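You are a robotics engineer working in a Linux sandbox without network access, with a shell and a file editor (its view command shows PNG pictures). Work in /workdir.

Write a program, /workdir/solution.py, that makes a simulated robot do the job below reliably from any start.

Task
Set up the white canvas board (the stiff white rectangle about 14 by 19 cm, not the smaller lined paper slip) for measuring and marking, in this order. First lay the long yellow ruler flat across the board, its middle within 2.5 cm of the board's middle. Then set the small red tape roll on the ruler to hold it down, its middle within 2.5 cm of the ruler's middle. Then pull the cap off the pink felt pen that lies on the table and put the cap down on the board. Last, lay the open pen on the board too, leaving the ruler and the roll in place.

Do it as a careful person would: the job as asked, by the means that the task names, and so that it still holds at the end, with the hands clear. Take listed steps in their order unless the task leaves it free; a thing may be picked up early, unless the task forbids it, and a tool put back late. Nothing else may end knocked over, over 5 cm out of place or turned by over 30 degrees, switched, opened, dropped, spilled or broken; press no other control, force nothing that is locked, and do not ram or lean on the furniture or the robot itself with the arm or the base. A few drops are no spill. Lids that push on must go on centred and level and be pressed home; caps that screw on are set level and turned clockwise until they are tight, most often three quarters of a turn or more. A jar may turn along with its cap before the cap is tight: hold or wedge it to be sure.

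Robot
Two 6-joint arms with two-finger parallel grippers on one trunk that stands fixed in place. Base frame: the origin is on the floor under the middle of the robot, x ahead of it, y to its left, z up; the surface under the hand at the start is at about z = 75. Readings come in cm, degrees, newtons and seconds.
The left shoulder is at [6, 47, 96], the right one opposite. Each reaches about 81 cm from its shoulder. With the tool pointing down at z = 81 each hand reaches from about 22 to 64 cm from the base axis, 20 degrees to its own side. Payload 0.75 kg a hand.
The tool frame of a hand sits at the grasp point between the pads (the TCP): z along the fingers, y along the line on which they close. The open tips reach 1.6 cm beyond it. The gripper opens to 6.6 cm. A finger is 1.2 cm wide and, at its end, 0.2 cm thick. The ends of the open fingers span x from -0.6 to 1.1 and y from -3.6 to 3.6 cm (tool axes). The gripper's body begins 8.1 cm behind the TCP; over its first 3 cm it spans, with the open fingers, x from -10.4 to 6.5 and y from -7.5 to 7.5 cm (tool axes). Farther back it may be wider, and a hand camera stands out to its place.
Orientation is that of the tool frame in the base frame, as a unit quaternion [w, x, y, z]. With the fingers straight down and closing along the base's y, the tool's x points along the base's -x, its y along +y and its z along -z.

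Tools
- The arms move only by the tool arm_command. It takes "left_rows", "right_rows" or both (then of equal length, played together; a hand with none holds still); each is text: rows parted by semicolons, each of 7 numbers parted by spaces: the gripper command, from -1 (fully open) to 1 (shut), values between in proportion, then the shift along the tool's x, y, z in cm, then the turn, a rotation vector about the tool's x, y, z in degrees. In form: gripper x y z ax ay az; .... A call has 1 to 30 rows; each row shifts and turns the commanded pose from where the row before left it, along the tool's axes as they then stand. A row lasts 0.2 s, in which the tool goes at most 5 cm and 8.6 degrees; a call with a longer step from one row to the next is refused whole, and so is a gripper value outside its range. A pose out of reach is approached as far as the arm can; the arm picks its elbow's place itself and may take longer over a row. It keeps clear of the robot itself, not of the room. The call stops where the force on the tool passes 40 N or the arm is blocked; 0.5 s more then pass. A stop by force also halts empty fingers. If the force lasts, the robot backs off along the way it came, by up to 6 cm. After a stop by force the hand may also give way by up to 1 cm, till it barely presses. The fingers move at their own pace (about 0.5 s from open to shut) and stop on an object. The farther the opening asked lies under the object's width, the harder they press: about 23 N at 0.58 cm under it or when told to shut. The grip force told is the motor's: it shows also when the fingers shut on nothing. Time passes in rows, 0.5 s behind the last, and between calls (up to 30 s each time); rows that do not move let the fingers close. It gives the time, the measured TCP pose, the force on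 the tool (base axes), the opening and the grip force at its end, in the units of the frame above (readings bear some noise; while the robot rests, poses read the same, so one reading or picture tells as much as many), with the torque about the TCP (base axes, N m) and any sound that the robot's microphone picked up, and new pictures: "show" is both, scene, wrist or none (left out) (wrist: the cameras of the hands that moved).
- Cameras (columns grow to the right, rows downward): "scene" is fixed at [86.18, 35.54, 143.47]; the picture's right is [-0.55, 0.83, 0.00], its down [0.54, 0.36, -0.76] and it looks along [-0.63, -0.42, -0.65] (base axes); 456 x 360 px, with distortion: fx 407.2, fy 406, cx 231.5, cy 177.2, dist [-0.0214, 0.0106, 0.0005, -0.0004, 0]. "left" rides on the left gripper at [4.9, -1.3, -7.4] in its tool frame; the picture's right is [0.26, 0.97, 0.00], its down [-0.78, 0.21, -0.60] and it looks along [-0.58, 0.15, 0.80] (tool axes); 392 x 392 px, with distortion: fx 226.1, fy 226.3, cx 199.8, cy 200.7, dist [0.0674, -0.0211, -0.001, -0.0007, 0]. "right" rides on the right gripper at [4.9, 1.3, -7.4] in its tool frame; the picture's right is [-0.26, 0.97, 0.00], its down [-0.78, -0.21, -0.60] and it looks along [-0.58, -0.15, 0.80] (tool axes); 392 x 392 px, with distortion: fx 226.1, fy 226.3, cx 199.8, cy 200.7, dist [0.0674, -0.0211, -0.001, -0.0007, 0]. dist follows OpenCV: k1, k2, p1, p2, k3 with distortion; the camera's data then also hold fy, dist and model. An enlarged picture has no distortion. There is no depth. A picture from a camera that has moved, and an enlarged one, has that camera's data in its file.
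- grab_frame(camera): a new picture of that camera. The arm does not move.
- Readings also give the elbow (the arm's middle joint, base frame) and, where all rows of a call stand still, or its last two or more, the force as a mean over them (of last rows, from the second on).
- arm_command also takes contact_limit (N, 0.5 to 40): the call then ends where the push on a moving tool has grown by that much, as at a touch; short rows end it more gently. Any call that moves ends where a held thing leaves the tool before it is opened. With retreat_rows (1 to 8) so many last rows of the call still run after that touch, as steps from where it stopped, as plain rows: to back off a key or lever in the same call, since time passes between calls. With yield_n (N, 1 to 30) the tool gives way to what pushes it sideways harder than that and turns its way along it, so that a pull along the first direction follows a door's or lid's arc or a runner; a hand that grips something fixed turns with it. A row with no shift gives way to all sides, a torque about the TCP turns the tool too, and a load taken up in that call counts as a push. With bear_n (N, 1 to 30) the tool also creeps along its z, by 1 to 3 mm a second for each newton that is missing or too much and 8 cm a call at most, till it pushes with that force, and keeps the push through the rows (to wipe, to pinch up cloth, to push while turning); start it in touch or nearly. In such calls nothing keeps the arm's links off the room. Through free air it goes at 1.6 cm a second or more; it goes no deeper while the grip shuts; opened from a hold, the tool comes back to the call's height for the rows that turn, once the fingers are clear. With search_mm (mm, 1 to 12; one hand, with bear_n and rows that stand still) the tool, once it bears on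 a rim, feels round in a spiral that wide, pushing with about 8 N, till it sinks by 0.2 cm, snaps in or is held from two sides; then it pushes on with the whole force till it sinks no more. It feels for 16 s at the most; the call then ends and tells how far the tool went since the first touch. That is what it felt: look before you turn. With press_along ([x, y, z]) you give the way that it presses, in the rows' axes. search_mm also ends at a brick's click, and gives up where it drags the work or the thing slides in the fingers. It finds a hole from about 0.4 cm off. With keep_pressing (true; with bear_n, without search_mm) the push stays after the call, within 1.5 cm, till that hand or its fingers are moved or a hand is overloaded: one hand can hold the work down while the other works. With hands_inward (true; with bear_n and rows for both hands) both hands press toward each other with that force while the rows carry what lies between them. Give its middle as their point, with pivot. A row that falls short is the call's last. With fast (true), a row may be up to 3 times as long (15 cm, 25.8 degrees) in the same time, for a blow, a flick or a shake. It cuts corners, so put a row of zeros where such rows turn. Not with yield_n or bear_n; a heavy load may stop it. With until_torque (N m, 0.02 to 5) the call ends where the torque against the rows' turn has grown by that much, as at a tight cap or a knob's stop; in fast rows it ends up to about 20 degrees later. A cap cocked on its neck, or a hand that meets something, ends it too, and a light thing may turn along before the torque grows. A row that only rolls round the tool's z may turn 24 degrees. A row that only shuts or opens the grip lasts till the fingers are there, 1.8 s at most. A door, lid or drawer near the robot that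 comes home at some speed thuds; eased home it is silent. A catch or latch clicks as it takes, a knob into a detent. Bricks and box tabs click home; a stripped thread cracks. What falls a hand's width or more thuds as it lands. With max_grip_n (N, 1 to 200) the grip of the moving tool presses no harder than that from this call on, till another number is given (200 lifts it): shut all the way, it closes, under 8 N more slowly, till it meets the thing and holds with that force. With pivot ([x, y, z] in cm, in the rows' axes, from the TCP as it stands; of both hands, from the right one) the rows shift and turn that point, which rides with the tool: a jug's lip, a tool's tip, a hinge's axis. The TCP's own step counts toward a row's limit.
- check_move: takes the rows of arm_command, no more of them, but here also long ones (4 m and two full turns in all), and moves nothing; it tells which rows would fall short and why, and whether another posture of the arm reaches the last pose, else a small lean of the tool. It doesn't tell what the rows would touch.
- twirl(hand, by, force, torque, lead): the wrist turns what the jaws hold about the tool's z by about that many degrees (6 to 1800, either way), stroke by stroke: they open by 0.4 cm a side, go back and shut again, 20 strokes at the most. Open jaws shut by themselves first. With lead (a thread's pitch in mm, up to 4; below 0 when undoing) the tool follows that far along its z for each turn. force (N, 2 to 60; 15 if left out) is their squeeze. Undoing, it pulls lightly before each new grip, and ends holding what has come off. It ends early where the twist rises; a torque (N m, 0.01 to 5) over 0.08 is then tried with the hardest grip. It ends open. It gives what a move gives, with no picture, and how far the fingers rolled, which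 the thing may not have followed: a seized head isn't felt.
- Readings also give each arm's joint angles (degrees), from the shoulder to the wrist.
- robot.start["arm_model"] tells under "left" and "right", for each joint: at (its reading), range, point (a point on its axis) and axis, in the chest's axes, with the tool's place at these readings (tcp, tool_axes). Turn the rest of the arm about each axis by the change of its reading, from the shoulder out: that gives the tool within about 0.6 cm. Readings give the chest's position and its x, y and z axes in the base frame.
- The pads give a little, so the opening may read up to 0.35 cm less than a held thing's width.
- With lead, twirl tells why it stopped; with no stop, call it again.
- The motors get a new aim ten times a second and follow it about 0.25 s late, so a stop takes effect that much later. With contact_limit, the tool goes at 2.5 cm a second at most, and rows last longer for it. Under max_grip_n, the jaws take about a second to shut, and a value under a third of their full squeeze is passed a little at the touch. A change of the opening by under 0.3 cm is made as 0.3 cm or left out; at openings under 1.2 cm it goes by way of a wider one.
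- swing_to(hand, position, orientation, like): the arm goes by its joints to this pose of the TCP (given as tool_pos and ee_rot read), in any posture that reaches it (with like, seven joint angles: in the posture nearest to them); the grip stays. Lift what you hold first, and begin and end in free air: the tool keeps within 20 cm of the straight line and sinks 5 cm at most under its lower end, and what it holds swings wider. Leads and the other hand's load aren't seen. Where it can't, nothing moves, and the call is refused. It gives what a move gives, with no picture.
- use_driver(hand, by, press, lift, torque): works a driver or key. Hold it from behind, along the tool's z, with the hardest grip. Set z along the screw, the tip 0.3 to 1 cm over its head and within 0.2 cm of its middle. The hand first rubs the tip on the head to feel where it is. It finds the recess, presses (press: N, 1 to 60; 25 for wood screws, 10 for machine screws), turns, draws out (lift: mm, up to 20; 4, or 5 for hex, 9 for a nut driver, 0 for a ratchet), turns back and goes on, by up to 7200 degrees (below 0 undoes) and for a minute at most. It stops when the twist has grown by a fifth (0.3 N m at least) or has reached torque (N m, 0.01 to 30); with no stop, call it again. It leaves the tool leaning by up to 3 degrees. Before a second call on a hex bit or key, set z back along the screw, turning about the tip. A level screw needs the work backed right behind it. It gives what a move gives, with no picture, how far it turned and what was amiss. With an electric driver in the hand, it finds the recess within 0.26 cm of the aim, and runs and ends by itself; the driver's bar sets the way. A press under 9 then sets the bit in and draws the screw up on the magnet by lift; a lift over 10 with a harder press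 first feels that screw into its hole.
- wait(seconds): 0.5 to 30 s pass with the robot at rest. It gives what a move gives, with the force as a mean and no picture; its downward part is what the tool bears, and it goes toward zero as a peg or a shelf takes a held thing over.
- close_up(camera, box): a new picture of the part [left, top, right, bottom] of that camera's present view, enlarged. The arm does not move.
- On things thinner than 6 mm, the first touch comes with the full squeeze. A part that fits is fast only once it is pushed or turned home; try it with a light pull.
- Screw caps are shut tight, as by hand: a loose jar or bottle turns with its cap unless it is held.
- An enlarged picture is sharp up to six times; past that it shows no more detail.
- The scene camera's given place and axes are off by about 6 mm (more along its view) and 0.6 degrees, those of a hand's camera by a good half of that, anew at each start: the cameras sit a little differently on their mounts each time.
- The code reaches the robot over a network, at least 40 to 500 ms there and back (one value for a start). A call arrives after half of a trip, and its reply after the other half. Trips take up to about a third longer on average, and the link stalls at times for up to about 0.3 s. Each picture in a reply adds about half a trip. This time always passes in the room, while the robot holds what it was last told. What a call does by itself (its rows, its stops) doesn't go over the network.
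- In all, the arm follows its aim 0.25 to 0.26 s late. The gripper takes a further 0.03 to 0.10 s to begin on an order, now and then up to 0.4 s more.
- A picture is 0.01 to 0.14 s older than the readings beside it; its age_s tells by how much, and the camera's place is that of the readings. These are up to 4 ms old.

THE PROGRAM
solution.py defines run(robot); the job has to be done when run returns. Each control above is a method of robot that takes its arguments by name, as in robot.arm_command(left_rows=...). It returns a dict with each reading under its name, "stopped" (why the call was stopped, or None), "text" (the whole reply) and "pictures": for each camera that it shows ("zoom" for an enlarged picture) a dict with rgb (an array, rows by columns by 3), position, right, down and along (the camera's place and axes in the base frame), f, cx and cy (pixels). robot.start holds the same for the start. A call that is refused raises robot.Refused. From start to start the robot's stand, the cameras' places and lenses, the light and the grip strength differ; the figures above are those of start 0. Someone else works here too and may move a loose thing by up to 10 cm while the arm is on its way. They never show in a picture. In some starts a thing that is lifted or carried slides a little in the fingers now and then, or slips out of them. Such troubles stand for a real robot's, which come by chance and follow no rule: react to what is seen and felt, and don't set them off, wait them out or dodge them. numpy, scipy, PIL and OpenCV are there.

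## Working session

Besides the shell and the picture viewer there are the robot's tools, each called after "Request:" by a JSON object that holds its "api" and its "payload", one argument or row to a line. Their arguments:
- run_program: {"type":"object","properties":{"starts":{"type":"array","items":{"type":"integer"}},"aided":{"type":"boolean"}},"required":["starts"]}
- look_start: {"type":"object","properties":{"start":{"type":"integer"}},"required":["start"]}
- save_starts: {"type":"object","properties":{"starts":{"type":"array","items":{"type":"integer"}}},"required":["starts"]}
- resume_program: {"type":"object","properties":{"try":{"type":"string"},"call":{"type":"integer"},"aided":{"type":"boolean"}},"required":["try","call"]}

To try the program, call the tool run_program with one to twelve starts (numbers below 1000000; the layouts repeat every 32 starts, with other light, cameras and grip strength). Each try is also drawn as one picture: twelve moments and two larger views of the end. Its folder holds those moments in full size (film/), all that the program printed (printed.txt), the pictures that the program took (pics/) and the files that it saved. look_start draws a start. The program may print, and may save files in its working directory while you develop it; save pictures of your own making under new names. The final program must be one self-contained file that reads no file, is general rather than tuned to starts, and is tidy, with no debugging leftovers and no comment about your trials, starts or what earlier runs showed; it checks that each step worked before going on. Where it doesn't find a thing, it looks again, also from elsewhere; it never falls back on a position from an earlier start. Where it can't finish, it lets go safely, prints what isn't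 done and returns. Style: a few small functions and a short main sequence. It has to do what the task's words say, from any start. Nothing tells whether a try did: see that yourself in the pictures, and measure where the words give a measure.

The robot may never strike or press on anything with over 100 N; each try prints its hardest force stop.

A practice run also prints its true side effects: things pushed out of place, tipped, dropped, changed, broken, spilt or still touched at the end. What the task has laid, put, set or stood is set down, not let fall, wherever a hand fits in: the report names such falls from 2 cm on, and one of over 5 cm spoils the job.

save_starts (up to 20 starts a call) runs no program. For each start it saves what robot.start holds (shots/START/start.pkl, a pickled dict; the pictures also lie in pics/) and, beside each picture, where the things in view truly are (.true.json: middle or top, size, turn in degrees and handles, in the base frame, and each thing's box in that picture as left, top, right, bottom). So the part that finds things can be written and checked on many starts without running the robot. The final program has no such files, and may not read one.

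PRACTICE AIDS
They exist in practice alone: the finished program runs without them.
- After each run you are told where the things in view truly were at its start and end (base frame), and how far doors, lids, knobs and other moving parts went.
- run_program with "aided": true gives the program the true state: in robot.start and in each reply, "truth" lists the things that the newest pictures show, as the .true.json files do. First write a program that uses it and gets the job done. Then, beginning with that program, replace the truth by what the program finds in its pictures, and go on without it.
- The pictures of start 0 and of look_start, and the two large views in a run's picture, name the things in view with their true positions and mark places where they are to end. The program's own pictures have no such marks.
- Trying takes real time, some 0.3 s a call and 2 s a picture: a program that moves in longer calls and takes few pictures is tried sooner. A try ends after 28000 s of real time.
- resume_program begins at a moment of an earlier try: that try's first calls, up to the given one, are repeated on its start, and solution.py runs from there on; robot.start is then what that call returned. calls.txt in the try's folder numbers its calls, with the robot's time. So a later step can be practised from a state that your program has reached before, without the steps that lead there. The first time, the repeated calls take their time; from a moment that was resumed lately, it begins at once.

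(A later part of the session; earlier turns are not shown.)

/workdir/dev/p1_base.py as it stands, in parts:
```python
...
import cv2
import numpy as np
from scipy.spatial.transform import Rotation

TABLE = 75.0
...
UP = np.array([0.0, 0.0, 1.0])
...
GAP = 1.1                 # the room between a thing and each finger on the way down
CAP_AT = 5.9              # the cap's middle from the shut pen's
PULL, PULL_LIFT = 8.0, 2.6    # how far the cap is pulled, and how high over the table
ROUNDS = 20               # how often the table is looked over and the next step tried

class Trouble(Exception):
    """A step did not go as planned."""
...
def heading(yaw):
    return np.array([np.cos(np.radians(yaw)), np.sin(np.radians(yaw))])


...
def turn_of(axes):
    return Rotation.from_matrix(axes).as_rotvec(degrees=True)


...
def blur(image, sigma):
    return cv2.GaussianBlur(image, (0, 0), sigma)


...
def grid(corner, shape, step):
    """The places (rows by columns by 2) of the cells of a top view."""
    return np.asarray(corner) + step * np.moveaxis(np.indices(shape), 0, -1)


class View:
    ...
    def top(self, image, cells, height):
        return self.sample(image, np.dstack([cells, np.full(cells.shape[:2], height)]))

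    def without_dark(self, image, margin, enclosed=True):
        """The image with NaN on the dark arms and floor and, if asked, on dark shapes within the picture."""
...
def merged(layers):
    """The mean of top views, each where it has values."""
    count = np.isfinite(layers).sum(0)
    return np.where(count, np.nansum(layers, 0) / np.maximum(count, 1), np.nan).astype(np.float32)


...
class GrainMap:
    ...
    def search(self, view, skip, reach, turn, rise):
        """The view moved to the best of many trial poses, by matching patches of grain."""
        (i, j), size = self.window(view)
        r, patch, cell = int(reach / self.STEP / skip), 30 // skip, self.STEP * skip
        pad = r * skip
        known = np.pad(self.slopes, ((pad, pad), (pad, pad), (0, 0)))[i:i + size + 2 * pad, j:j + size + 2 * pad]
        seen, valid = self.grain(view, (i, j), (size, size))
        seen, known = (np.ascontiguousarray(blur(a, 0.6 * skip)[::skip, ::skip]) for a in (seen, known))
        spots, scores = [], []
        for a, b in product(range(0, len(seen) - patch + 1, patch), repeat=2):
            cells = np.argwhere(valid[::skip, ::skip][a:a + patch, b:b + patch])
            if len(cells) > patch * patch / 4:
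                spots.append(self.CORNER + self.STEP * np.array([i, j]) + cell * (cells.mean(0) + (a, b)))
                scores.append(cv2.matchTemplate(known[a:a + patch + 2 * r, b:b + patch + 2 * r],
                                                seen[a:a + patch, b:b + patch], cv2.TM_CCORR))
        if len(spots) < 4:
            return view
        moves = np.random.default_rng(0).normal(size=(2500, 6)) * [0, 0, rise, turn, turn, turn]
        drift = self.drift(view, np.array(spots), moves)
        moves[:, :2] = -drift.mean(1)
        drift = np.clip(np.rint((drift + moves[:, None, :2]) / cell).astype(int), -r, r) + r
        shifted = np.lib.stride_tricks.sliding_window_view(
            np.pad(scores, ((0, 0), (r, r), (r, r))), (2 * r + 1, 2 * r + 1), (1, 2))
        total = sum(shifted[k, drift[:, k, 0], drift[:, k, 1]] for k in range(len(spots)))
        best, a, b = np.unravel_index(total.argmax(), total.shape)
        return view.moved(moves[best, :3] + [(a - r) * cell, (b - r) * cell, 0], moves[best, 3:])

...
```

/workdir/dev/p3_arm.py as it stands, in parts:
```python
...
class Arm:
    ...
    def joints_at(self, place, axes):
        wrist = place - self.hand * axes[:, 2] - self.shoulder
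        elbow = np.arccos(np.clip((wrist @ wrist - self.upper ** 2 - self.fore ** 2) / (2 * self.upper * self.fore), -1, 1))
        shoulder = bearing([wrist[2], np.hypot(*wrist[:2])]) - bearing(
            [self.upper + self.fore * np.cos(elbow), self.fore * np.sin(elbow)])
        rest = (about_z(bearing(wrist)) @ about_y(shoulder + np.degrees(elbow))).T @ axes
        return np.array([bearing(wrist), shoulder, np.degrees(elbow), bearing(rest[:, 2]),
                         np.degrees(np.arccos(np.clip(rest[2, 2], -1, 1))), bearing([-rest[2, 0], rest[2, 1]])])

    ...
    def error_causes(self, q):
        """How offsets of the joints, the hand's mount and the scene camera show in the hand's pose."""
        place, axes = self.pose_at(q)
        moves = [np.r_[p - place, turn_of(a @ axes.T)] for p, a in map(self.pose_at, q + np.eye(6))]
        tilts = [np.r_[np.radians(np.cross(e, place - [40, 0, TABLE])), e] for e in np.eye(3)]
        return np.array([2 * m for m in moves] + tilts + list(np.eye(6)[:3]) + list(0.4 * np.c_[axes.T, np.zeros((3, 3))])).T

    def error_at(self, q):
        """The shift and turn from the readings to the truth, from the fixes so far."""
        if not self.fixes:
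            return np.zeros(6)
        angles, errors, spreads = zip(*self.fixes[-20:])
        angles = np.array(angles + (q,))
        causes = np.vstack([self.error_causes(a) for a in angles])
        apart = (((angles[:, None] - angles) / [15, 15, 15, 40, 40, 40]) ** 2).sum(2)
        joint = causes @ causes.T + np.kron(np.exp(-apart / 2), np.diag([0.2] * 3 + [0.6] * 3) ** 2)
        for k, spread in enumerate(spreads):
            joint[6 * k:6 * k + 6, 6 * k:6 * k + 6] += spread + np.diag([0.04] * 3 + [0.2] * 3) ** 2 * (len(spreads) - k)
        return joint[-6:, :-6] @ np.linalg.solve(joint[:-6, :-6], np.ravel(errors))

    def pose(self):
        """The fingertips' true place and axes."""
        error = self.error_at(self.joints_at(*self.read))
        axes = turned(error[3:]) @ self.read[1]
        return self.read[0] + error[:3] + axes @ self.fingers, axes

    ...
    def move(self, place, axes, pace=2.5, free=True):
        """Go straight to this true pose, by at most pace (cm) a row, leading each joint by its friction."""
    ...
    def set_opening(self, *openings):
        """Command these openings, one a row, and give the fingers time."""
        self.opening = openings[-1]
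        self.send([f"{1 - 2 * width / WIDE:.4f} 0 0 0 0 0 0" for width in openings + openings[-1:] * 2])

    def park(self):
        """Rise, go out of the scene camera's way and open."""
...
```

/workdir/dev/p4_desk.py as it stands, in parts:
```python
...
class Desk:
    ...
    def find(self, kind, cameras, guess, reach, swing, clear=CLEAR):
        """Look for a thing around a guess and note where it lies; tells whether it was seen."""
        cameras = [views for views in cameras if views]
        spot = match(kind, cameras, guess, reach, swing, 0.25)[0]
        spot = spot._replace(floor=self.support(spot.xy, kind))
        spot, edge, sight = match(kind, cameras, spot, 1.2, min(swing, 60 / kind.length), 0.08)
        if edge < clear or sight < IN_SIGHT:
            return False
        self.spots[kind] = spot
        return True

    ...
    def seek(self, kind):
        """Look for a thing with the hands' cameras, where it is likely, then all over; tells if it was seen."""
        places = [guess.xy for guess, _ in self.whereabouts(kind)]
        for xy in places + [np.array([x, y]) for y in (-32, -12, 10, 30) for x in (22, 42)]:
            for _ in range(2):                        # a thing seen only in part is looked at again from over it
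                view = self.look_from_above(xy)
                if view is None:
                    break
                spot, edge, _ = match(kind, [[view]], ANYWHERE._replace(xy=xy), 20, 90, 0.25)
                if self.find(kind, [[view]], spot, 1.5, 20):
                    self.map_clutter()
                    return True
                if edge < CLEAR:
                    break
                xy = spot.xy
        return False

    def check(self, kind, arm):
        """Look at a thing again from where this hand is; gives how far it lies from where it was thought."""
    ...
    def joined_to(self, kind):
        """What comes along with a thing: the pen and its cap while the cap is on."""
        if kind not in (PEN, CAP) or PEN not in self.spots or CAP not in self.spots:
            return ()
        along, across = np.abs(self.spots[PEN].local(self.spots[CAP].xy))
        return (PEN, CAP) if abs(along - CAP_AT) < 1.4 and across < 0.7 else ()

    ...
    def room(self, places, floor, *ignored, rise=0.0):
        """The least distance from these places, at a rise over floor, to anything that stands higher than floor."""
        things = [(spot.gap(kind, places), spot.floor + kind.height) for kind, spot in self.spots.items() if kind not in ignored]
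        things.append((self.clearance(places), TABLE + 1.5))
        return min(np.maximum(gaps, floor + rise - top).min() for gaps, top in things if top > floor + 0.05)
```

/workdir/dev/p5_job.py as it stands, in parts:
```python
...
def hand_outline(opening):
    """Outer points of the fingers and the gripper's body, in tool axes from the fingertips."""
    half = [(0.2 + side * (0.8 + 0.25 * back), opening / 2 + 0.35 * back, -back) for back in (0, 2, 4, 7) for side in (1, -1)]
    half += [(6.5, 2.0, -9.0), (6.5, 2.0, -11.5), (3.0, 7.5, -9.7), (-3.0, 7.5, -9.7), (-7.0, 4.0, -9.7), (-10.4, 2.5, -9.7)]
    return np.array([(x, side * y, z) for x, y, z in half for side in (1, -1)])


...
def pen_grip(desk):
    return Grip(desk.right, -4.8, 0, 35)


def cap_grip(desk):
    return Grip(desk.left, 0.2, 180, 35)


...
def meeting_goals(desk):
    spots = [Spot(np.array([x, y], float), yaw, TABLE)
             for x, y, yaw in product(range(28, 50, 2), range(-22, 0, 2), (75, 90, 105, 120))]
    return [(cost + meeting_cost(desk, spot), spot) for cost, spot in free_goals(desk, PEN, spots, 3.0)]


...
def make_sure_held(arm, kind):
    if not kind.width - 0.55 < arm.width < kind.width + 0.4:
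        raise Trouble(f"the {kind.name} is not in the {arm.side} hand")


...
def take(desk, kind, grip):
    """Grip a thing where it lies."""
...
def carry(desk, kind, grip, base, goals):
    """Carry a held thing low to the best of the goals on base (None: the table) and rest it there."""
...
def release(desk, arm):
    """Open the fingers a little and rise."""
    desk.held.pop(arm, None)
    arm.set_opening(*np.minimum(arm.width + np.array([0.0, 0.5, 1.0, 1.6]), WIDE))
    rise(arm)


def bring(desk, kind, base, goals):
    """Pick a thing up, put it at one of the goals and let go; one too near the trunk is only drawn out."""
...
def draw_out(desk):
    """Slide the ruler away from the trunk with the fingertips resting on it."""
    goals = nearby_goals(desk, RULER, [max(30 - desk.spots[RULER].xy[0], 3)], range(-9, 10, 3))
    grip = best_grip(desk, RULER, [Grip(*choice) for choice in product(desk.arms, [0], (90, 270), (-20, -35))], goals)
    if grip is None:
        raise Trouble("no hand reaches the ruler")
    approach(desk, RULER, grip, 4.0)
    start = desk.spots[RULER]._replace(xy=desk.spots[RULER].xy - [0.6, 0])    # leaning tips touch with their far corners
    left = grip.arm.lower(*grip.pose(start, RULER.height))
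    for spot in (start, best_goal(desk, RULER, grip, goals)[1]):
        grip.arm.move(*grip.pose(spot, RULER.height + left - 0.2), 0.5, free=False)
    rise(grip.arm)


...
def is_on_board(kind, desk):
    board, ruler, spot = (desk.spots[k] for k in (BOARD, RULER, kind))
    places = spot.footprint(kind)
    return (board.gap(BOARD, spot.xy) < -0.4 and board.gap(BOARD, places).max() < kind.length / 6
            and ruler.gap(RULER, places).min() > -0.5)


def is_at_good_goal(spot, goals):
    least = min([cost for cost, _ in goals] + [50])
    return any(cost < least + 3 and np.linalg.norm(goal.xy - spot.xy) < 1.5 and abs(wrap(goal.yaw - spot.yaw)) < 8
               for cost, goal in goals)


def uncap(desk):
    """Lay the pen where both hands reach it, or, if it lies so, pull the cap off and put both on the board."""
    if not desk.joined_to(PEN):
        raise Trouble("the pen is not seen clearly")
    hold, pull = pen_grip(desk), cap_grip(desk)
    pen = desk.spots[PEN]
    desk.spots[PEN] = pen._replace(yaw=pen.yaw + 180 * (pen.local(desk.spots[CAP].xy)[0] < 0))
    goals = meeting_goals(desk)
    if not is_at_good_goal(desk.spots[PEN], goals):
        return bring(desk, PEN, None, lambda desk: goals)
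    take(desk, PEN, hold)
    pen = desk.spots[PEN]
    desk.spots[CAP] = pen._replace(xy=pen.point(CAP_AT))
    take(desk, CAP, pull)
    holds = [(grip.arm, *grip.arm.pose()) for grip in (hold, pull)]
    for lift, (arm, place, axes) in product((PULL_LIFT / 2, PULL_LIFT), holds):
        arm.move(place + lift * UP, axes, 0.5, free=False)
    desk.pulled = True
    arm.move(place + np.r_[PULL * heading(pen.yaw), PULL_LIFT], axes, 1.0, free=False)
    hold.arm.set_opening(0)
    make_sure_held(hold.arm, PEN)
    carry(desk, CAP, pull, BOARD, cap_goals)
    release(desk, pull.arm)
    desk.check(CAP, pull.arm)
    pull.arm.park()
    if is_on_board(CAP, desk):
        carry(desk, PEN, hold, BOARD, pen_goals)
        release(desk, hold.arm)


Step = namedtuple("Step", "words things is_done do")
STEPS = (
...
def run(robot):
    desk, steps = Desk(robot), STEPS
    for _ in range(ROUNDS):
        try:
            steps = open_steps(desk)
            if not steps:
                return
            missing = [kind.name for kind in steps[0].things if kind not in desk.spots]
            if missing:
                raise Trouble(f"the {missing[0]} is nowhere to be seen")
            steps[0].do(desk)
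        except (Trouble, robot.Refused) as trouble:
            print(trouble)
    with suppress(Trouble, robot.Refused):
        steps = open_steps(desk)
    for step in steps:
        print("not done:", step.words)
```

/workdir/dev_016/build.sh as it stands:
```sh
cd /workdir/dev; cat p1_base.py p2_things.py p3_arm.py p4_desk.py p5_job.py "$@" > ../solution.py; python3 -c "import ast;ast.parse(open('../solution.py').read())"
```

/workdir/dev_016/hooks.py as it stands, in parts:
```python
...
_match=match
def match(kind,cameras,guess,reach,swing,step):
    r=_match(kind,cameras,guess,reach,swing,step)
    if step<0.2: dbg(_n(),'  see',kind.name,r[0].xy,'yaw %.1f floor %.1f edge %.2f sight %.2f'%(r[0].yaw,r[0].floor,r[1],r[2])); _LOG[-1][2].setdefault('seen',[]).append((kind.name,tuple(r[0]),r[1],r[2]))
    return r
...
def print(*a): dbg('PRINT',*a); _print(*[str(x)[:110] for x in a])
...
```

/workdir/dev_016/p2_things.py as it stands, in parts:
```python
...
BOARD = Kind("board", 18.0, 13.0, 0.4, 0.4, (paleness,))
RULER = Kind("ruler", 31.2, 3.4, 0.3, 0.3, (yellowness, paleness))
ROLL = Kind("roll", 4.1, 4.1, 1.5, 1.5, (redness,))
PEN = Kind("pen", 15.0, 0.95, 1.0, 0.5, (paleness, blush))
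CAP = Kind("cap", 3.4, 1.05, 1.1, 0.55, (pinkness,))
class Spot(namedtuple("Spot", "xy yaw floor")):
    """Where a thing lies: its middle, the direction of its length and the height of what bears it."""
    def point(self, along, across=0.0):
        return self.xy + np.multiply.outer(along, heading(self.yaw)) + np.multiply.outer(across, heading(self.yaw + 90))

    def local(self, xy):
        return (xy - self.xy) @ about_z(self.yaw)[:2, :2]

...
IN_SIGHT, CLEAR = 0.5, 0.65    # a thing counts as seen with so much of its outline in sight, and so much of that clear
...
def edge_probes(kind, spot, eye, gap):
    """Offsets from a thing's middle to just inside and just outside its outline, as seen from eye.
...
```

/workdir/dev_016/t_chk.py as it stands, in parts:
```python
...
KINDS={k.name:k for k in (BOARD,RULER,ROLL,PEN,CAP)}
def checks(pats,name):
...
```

```bash
cd /workdir/dev && python3 - <<'P'
def sub(f,a,b):
    t=open(f).read(); assert t.count(a)==1,(f,a,t.count(a)); open(f,'w').write(t.replace(a,b))
a=open('p2_things.py').read()
i=a.index('def match(kind')
a=a[:i]+'''def outline_evidence(kind, views, guess, yaws, r, step):
    """For each yaw and each shift by up to r steps: the shares of the outline that show an edge and that are in sight."""
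    gap = max(2 * step, 0.3)
    pad = int((np.hypot(kind.length, kind.width) / 2 + gap + 1.5 * kind.height) / step) + 2
    cells = grid(guess.xy - step * (r + pad), (2 * (r + pad) + 1,) * 2, step)
    tops = [merged([view.top(view.without_dark(blur(colour(view.rgb), 0.7), 3, False), cells, guess.floor + kind.level)
                    for view in views]) for colour in kind.colours]
    windows = sliding_window_view(np.array(tops), (2 * r + 1, 2 * r + 1), (1, 2))
    edge, sight = evidence = np.zeros((2, len(yaws), 2 * r + 1, 2 * r + 1), np.float32)
    for k, yaw in enumerate(yaws):
        probes = np.rint(edge_probes(kind, guess._replace(yaw=yaw), views[0].place, gap) / step).astype(int) + pad
        for pairs in zip(*probes):
            inner, outer = (np.maximum(windows[:, a, b], windows[:, c, d]) for (a, b), (c, d) in pairs)
            rise = np.clip((inner - outer).max(0), -1, 1)
            sight[k] += np.isfinite(rise) / probes.shape[1]
            edge[k] += cv2.patchNaNs(rise, 0) / probes.shape[1]
    return evidence


def match(kind, cameras, guess, reach, swing, step):
    """The best fit of a thing's outline within reach (cm) and swing (degrees) of the guess.

    Cameras holds a list of views for each camera. Gives the spot, how clearly the outline shows to
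    all cameras or to one of them, and how much of it is in sight, summed over the cameras.
    """
    r, turn = int(reach / step), np.degrees(2.5 * step / kind.length)
    count = 0 if kind is ROLL else int(swing / turn)
    yaws = guess.yaw + turn * np.arange(-count, count + 1)
    evidence = [outline_evidence(kind, views, guess, yaws, r, step) for views in cameras]
    edge, sight = sum(evidence)
    offside = np.linalg.norm(grid((-r * step, -r * step), edge.shape[1:], step), axis=2) / reach
    score = edge - 0.4 * sight - 2 * np.maximum(IN_SIGHT - sight, 0) - 0.06 * offside
    best = np.unravel_index(score.argmax(), score.shape)
    excess = score - score[best] + 0.08 * sight[best] + 1e-5
    plateau = np.argwhere(excess > 0)
    plateau = plateau[np.abs(plateau - best).max(1) <= 10]
    k, a, b = np.average(plateau, 0, excess[tuple(plateau.T)])
    spot = Spot(guess.xy + step * (np.array([a, b]) - r), np.interp(k, range(len(yaws)), yaws), guess.floor)
    clarity = max([edge[best] / max(sight[best], 1e-6)] + [e[best] / (s[best] + 0.1) for e, s in evidence])
    return spot, clarity, sight[best]
'''
open('p2_things.py','w').write(a)
sub('p1_base.py','import numpy as np\n','import numpy as np\nfrom numpy.lib.stride_tricks import sliding_window_view\n')
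sub('p1_base.py','''        shifted = np.lib.stride_tricks.sliding_window_view(
            np.pad(scores, ((0, 0), (r, r), (r, r))), (2 * r + 1, 2 * r + 1), (1, 2))
''','''        shifted = sliding_window_view(np.pad(scores, ((0, 0), (r, r), (r, r))), (2 * r + 1, 2 * r + 1), (1, 2))
''')
P
sh build.sh hooks.py; cat t_chk.py; cat t_det.py; cat replay.py; awk 'length>120{print FILENAME":"FNR": "length}' p*.py
```

```text
from replay import *
import glob
KINDS={k.name:k for k in (BOARD,RULER,ROLL,PEN,CAP)}
def checks(pats,name):
    for p in pats:
        for f in sorted(glob.glob(f'/workdir/runs/{p}*/log.pkl')):
            run=f.split('/')[-2]; L=load(run)
            for i,(n,k,r) in enumerate(L):
                if 'view' in r:
                    v=View(r['pictures']['zoom']); v.place,v.axes=r['view'][:2]; S=[]; j=i+1
                    while j<len(L) and L[j][0]=='close_up' and L[j][1]['camera']=='scene' and j<i+3: S.append(View(L[j][2]['pictures']['zoom'])); j+=1
                    for s in L[j-1][2].get('seen',[]):
                        if s[0]==name and S: yield run,i,v,S,Spot(*s[1]),s[2],r['view'][2]
if __name__=='__main__':
    ims=[];lab=[];name=sys.argv[1]; kind=KINDS[name]; out=[]
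    for run,i,v,S,spot,e,ok in checks(sys.argv[2:],name):
        r=[match(kind,c,spot,1.2,min(10,60/kind.length),0.08) for c in([[v],S],[[v]],[S])]
        out.append(f"{run[9:]}#{i}{'' if ok else '!'} {e:.2f}->"+'/'.join(f'{x[1]:.2f}' for x in r)+f' d{np.linalg.norm(r[1][0].xy-r[2][0].xy):.1f}')
        if r[0][1]<0.8 and len(ims)<12:
            for w in (v,S[0]):
                im=w.rgb.astype(np.uint8).copy()
                for q in w.pixels(np.c_[r[0][0].footprint(kind),np.full(len(outline(kind)[0]),spot.floor+kind.level)]): cv2.circle(im,tuple(np.clip(q,-99,999).astype(int)),2,(0,255,0),-1)
                ims.append(im); lab.append(f'{run[9:]}#{i} {r[0][1]:.2f}')
    print(' | '.join(out))
    if ims: tile(ims,4,'t.png',lab)
from data import *
from multiprocessing import Pool
cv2.setNumThreads(1)
class Hide(View):
    def top(s,image,cells,h):
        t=View.top(s,image,cells,h); t[s.spot.gap(s.kind,cells)<1.2]=np.nan; return t
def job(a):
    run,names=a; S=surveys(run); off=offset(*S[0][1:]); res=[]; last={}
    for i,V,T in S:
        for n in names:
            if n not in T: continue
            if n=='cap' and np.linalg.norm(T['cap'][0]-T['pen'][0])>7 and T['cap'][2]<75.7: continue
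            kind=KINDS[n]; key=(np.round(T[n][0]/1.5).tolist(),n=='ruler' and T['roll'][2]>76)
            if last.get(n)==key: continue
            last[n]=key
            g=Spot(T[n][0]+off,T[n][1],floor_of(n,T[n][2]))
            s=match(kind,[V],g,3,20,0.25)[0]; s,e,si=match(kind,[V],s,1.2,60/kind.length,0.08)[:3]
            H=[]
            for v in V: h=copy.copy(v); h.__class__=Hide; h.spot=g; h.kind=kind; H.append(h)
            if i==S[0][0] or i==S[-1][0]:
                f=match(kind,[H],ANYWHERE,42,90,0.25)[0]; f,fe,fs=match(kind,[H],f,1.2,60/kind.length,0.08)[:3]
                fl=f'F{f.xy.round().astype(int)}e{fe:.2f}s{fs:.2f}'
            else: fl=''
            res.append((n,f"{run[4:].replace('start','')}#{i}{'B' if g.floor>75.2 else ''} d{np.linalg.norm(s.xy-g.xy):.1f} e{e:.2f} s{si:.2f} {fl}"))
    return res
if __name__=='__main__':
    names=sys.argv[1].split(','); runs=[f.split('/')[-2] for p in sys.argv[2:] for f in sorted(glob.glob(f'/workdir/runs/{p}*/log.pkl'))]
    R=sum(Pool(2).map(job,[(r,names) for r in runs],1),[])
    for n in names: print(n.upper(),' | '.join(t for k,t in R if k==n))
import sys,pickle,numpy as np,time
sys.path.insert(0,'/workdir/dev')
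from tile import tile
src=''.join(open(f'/workdir/dev/{f}.py').read() for f in('p1_base','p2_things','p3_arm','p4_desk','p5_job'))
exec(compile(src,'sol','exec')); np.set_printoptions(precision=2,suppress=True,linewidth=200)
def load(run): return pickle.load(open(f'/workdir/runs/{run}/log.pkl','rb'))
class Replay:
    def __init__(s,L): s.L=L; s.start=L[0][2]; s.i=0
    def nxt(s,**k): s.i+=1; return s.L[s.i][2]
    arm_command=close_up=nxt
    def check_move(s,**k): return {'text':'every row is in reach'}
def first_views(L):
    V=[]
    for n,k,r in L[1:]:
        if n=='close_up' and k['camera']=='scene': V.append(View(r['pictures']['zoom']))
        elif V: break
    return V
def desk_of(run,kinds=None):
    L=load(run); d=Desk(Replay(L)); V=first_views(L); d.scene_views=lambda *a:V
    d.survey(); return d,V,L
def topview(V,step=0.125,corner=(12.,-52),size=(58,100),z=TABLE):
    c=grid(corner,(int(size[0]/step),int(size[1]/step)),step)
    return np.nan_to_num(merged([v.top(v.rgb,c,z) for v in V])).astype(np.uint8)
p2_things.py:96: 122
p3_arm.py:45: 124
p3_arm.py:64: 125
p3_arm.py:76: 121
p4_desk.py:141: 129
p5_job.py:7: 126
p5_job.py:8: 125
p5_job.py:257: 121
```

```bash
cd /workdir/dev && cat > t_chk2.py <<'P'
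from t_chk import *
from multiprocessing import Pool
cv2.setNumThreads(1)
def job(name):
    kind=KINDS[name]; out=[]; n=0
    for run,i,v,S,spot,e,ok in checks(['015','016','017'],name):
        n+=1
        if e<0.75:
            r=match(kind,[[v],S],spot,1.2,min(10,60/kind.length),0.08); out.append(f"{run[1:3]}_{run[9:]}#{i} {e:.2f}->{r[1]:.2f}")
    return f'{name} {n}: '+' | '.join(out)
if __name__=='__main__':
    for s in Pool(2).map(job,list(KINDS),1): print(s)
P
time python3 t_chk2.py
```

```text
board 65: 15_105#33 0.65->0.84 | 15_122#479 0.61->0.67 | 15_133#252 0.67->0.69 | 16_122#241 0.63->0.64
ruler 128: 15_101#92 0.54->0.73 | 15_133#46 0.20->0.29 | 16_122#25 0.34->0.34 | 16_127#43 0.62->0.70 | 16_127#196 0.70->0.83 | 16_127#201 0.68->0.75 | 16_127#309 0.71->0.83 | 16_127#314 0.67->0.76 | 17_127#43 0.58->0.74 | 17_127#82 0.68->0.83 | 17_127#87 0.58->0.62 | 17_127#125 0.70->0.82 | 17_127#130 0.62->0.76 | 17_127#168 0.68->0.82 | 17_127#173 0.64->0.76 | 17_127#211 0.69->0.82 | 17_127#216 0.65->0.76 | 17_127#254 0.70->0.82 | 17_127#259 0.56->0.57 | 17_127#297 0.69->0.82 | 17_127#302 0.64->0.76 | 17_127#340 0.68->0.82 | 17_127#345 0.69->0.76
roll 62: 15_122#151 0.24->0.36 | 15_122#175 0.67->0.91 | 16_110#125 0.53->0.88 | 16_117#189 0.15->0.19 | 17_117#131 0.20->0.22 | 17_134#74 0.27->0.43
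pen 94: 
cap 71: 
real	0m6.159s
user	0m9.008s
sys	0m1.973s
```

```bash
cd /workdir/dev && python3 - <<'P'
def sub(f,a,b):
    t=open(f).read(); assert t.count(a)==1,(f,a,t.count(a)); open(f,'w').write(t.replace(a,b))
sub('p1_base.py','''CAP_AT = 5.9              # the cap's middle from the shut pen's
PULL, PULL_LIFT = 8.0, 2.6    # how far the cap is pulled, and how high over the table
''','''CAP_AT = 5.9              # the cap's middle from the shut pen's
PULL, LIFT = 8.0, 2.6     # how far the cap is pulled, and how high over the table
''')
t=open('p5_job.py').read().replace('PULL_LIFT','LIFT'); open('p5_job.py','w').write(t)
sub('p2_things.py','''    """For each yaw and each shift by up to r steps: the shares of the outline that show an edge and that are in sight."""''',
'''    """For each yaw and shift by up to r steps: the shares of the outline that show an edge and that are in sight."""''')
sub('p3_arm.py','''        elbow = np.arccos(np.clip((wrist @ wrist - self.upper ** 2 - self.fore ** 2) / (2 * self.upper * self.fore), -1, 1))
''','''        cosine = (wrist @ wrist - self.upper ** 2 - self.fore ** 2) / (2 * self.upper * self.fore)
        elbow = np.arccos(np.clip(cosine, -1, 1))
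''')
sub('p3_arm.py','''        moves = [np.r_[p - place, turn_of(a @ axes.T)] for p, a in map(self.pose_at, q + np.eye(6))]
        tilts = [np.r_[np.radians(np.cross(e, place - [40, 0, TABLE])), e] for e in np.eye(3)]
        return np.array([2 * m for m in moves] + tilts + list(np.eye(6)[:3]) + list(0.4 * np.c_[axes.T, np.zeros((3, 3))])).T
''','''        joints = [2 * np.r_[p - place, turn_of(a @ axes.T)] for p, a in map(self.pose_at, q + np.eye(6))]
        tilts = [np.r_[np.radians(np.cross(e, place - [40, 0, TABLE])), e] for e in np.eye(3)]
        return np.vstack([joints, tilts, np.eye(6)[:3], 0.4 * np.c_[axes.T, np.zeros((3, 3))]]).T
''')
sub('p3_arm.py','''        for k, spread in enumerate(spreads):
            joint[6 * k:6 * k + 6, 6 * k:6 * k + 6] += spread + np.diag([0.04] * 3 + [0.2] * 3) ** 2 * (len(spreads) - k)
''','''        ageing = np.diag([0.04] * 3 + [0.2] * 3) ** 2
        for k, spread in enumerate(spreads):
            joint[6 * k:6 * k + 6, 6 * k:6 * k + 6] += spread + ageing * (len(spreads) - k)
''')
sub('p4_desk.py','''        things = [(spot.gap(kind, places), spot.floor + kind.height) for kind, spot in self.spots.items() if kind not in ignored]
''','''        things = [(spot.gap(kind, places), spot.floor + kind.height)
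                  for kind, spot in self.spots.items() if kind not in ignored]
''')
sub('p4_desk.py','''        cameras = [views for views in cameras if views]
''','''        cameras = [views for views in cameras if views]
        if not cameras:
            return False
''')
sub('p4_desk.py','''        spot, edge, sight = match(kind, cameras, spot, 1.2, min(swing, 60 / kind.length), 0.08)
        if edge < clear or sight < IN_SIGHT:''','''        spot, clarity, sight = match(kind, cameras, spot, 1.2, min(swing, 60 / kind.length), 0.08)
        if clarity < clear or sight < IN_SIGHT:''')
sub('p4_desk.py','spot, edge, _ = match(','spot, clarity, _ = match(')
sub('p4_desk.py','if edge < CLEAR:','if clarity < CLEAR:')
sub('p5_job.py','''    half = [(0.2 + side * (0.8 + 0.25 * back), opening / 2 + 0.35 * back, -back) for back in (0, 2, 4, 7) for side in (1, -1)]
    half += [(6.5, 2.0, -9.0), (6.5, 2.0, -11.5), (3.0, 7.5, -9.7), (-3.0, 7.5, -9.7), (-7.0, 4.0, -9.7), (-10.4, 2.5, -9.7)]
    return np.array([(x, side * y, z) for x, y, z in half for side in (1, -1)])
''','''    finger = [(0.2 + side * (0.8 + 0.25 * back), opening / 2 + 0.35 * back, -back)
              for back in (0, 2, 4, 7) for side in (1, -1)]
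    camera = [(6.5, 2.0, -9.0), (6.5, 2.0, -11.5)]
    body = [(3.0, 7.5, -9.7), (-3.0, 7.5, -9.7), (-7.0, 4.0, -9.7), (-10.4, 2.5, -9.7)]
    return np.array([(x, side * y, z) for x, y, z in finger + camera + body for side in (1, -1)])
''')
sub('p5_job.py','''    start = desk.spots[RULER]._replace(xy=desk.spots[RULER].xy - [0.6, 0])    # leaning tips touch with their far corners
''','''    start = desk.spots[RULER]
    start = start._replace(xy=start.xy - [0.6, 0])    # leaning fingertips touch with their far corners
''')
a=open('p5_job.py').read()
i=a.index('def uncap(desk):'); j=a.index('Step = namedtuple')
a=a[:i]+'''def pull_apart(desk, hold, pull):
    """Take the shut pen in one hand and its cap in the other, lift them a little and pull the cap off."""
    take(desk, PEN, hold)
    pen = desk.spots[PEN]
    desk.spots[CAP] = pen._replace(xy=pen.point(CAP_AT))
    take(desk, CAP, pull)
    poses = {grip.arm: grip.arm.pose() for grip in (hold, pull)}
    for lift, (arm, (place, axes)) in product((LIFT / 2, LIFT), poses.items()):
        arm.move(place + lift * UP, axes, 0.5, free=False)
    desk.pulled = True
    place, axes = poses[pull.arm]
    pull.arm.move(place + np.r_[PULL * heading(pen.yaw), LIFT], axes, 1.0, free=False)
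    hold.arm.set_opening(0)
    make_sure_held(hold.arm, PEN)


def uncap(desk):
    """Lay the pen where both hands reach it, or, if it lies so, pull the cap off and put both on the board."""
    if not (desk.joined_to(PEN) or desk.seek(CAP) and desk.seek(PEN) and desk.joined_to(PEN)):
        raise Trouble("the pen is not seen clearly")
    pen, hold, pull = desk.spots[PEN], pen_grip(desk), cap_grip(desk)
    desk.spots[PEN] = pen._replace(yaw=pen.yaw + 180 * (pen.local(desk.spots[CAP].xy)[0] < 0))
    goals = meeting_goals(desk)
    if not is_at_good_goal(desk.spots[PEN], goals):
        return bring(desk, PEN, None, lambda desk: goals)
    pull_apart(desk, hold, pull)
    carry(desk, CAP, pull, BOARD, cap_goals)
    release(desk, pull.arm)
    desk.check(CAP, pull.arm)
    pull.arm.park()
    if is_on_board(CAP, desk):
        carry(desk, PEN, hold, BOARD, pen_goals)
        release(desk, hold.arm)


'''+a[j:]
a=a.replace('''            print(trouble)
''','''            print(f"looking again: {trouble}")
''')
open('p5_job.py','w').write(a)
P
sh build.sh hooks.py; awk 'length>120{print FILENAME":"FNR": "length}' p*.py; python3 -m pyflakes ../solution.py 2>&1 | head; python3 t_plan.py 017_start134 | cut -c1-150
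```

```text
python3.13: No module named pyflakes
017_start134 ruler right [6.0, 180.0, 10.0] pick 0.13 goal 0.18+0.20 [40.44  4.95] [ 0.  -0.6] -90 [ 51.  64.  52.   8.  57. -43.] 0.5s
017_start134 roll left [0.0, 300.0, 10.0] pick 0.02 goal 0.00+0.00 [40.44  4.95] [ 0.  -0.6] 0 [-50.  56.  67.  -2.  48.  11.] 0.2s
[(1.5, 48.0, -14.0, 105), (2.9, 36.0, -20.0, 90), (4.4, 34.0, -16.0, 90), (4.4, 34.0, -14.0, 90)]
017_start134 pen right [0.0, 0.0, 0.0] pick 0.01 goal 1.50+0.09 [ 48. -14.] [  7.56 -19.55] 105 [ 38.  62.  56.   0.  62. -67.] 0.1s
017_start134 cap left [0.2, 180.0, 35.0] pick 1.26 goal 0.53+1.27 [36.31  9.52] [-4.13  3.97] 90 [-39.  45.  99. -67.  28. 109.] 1.6s
017_start134 pen right [-4.8, 0.0, 35.0] pick 0.14 goal 0.50+0.98 [44.84  5.57] [4.4  0.03] 90 [ 42.  64.  59.  42.  40. -77.] 0.2s
```

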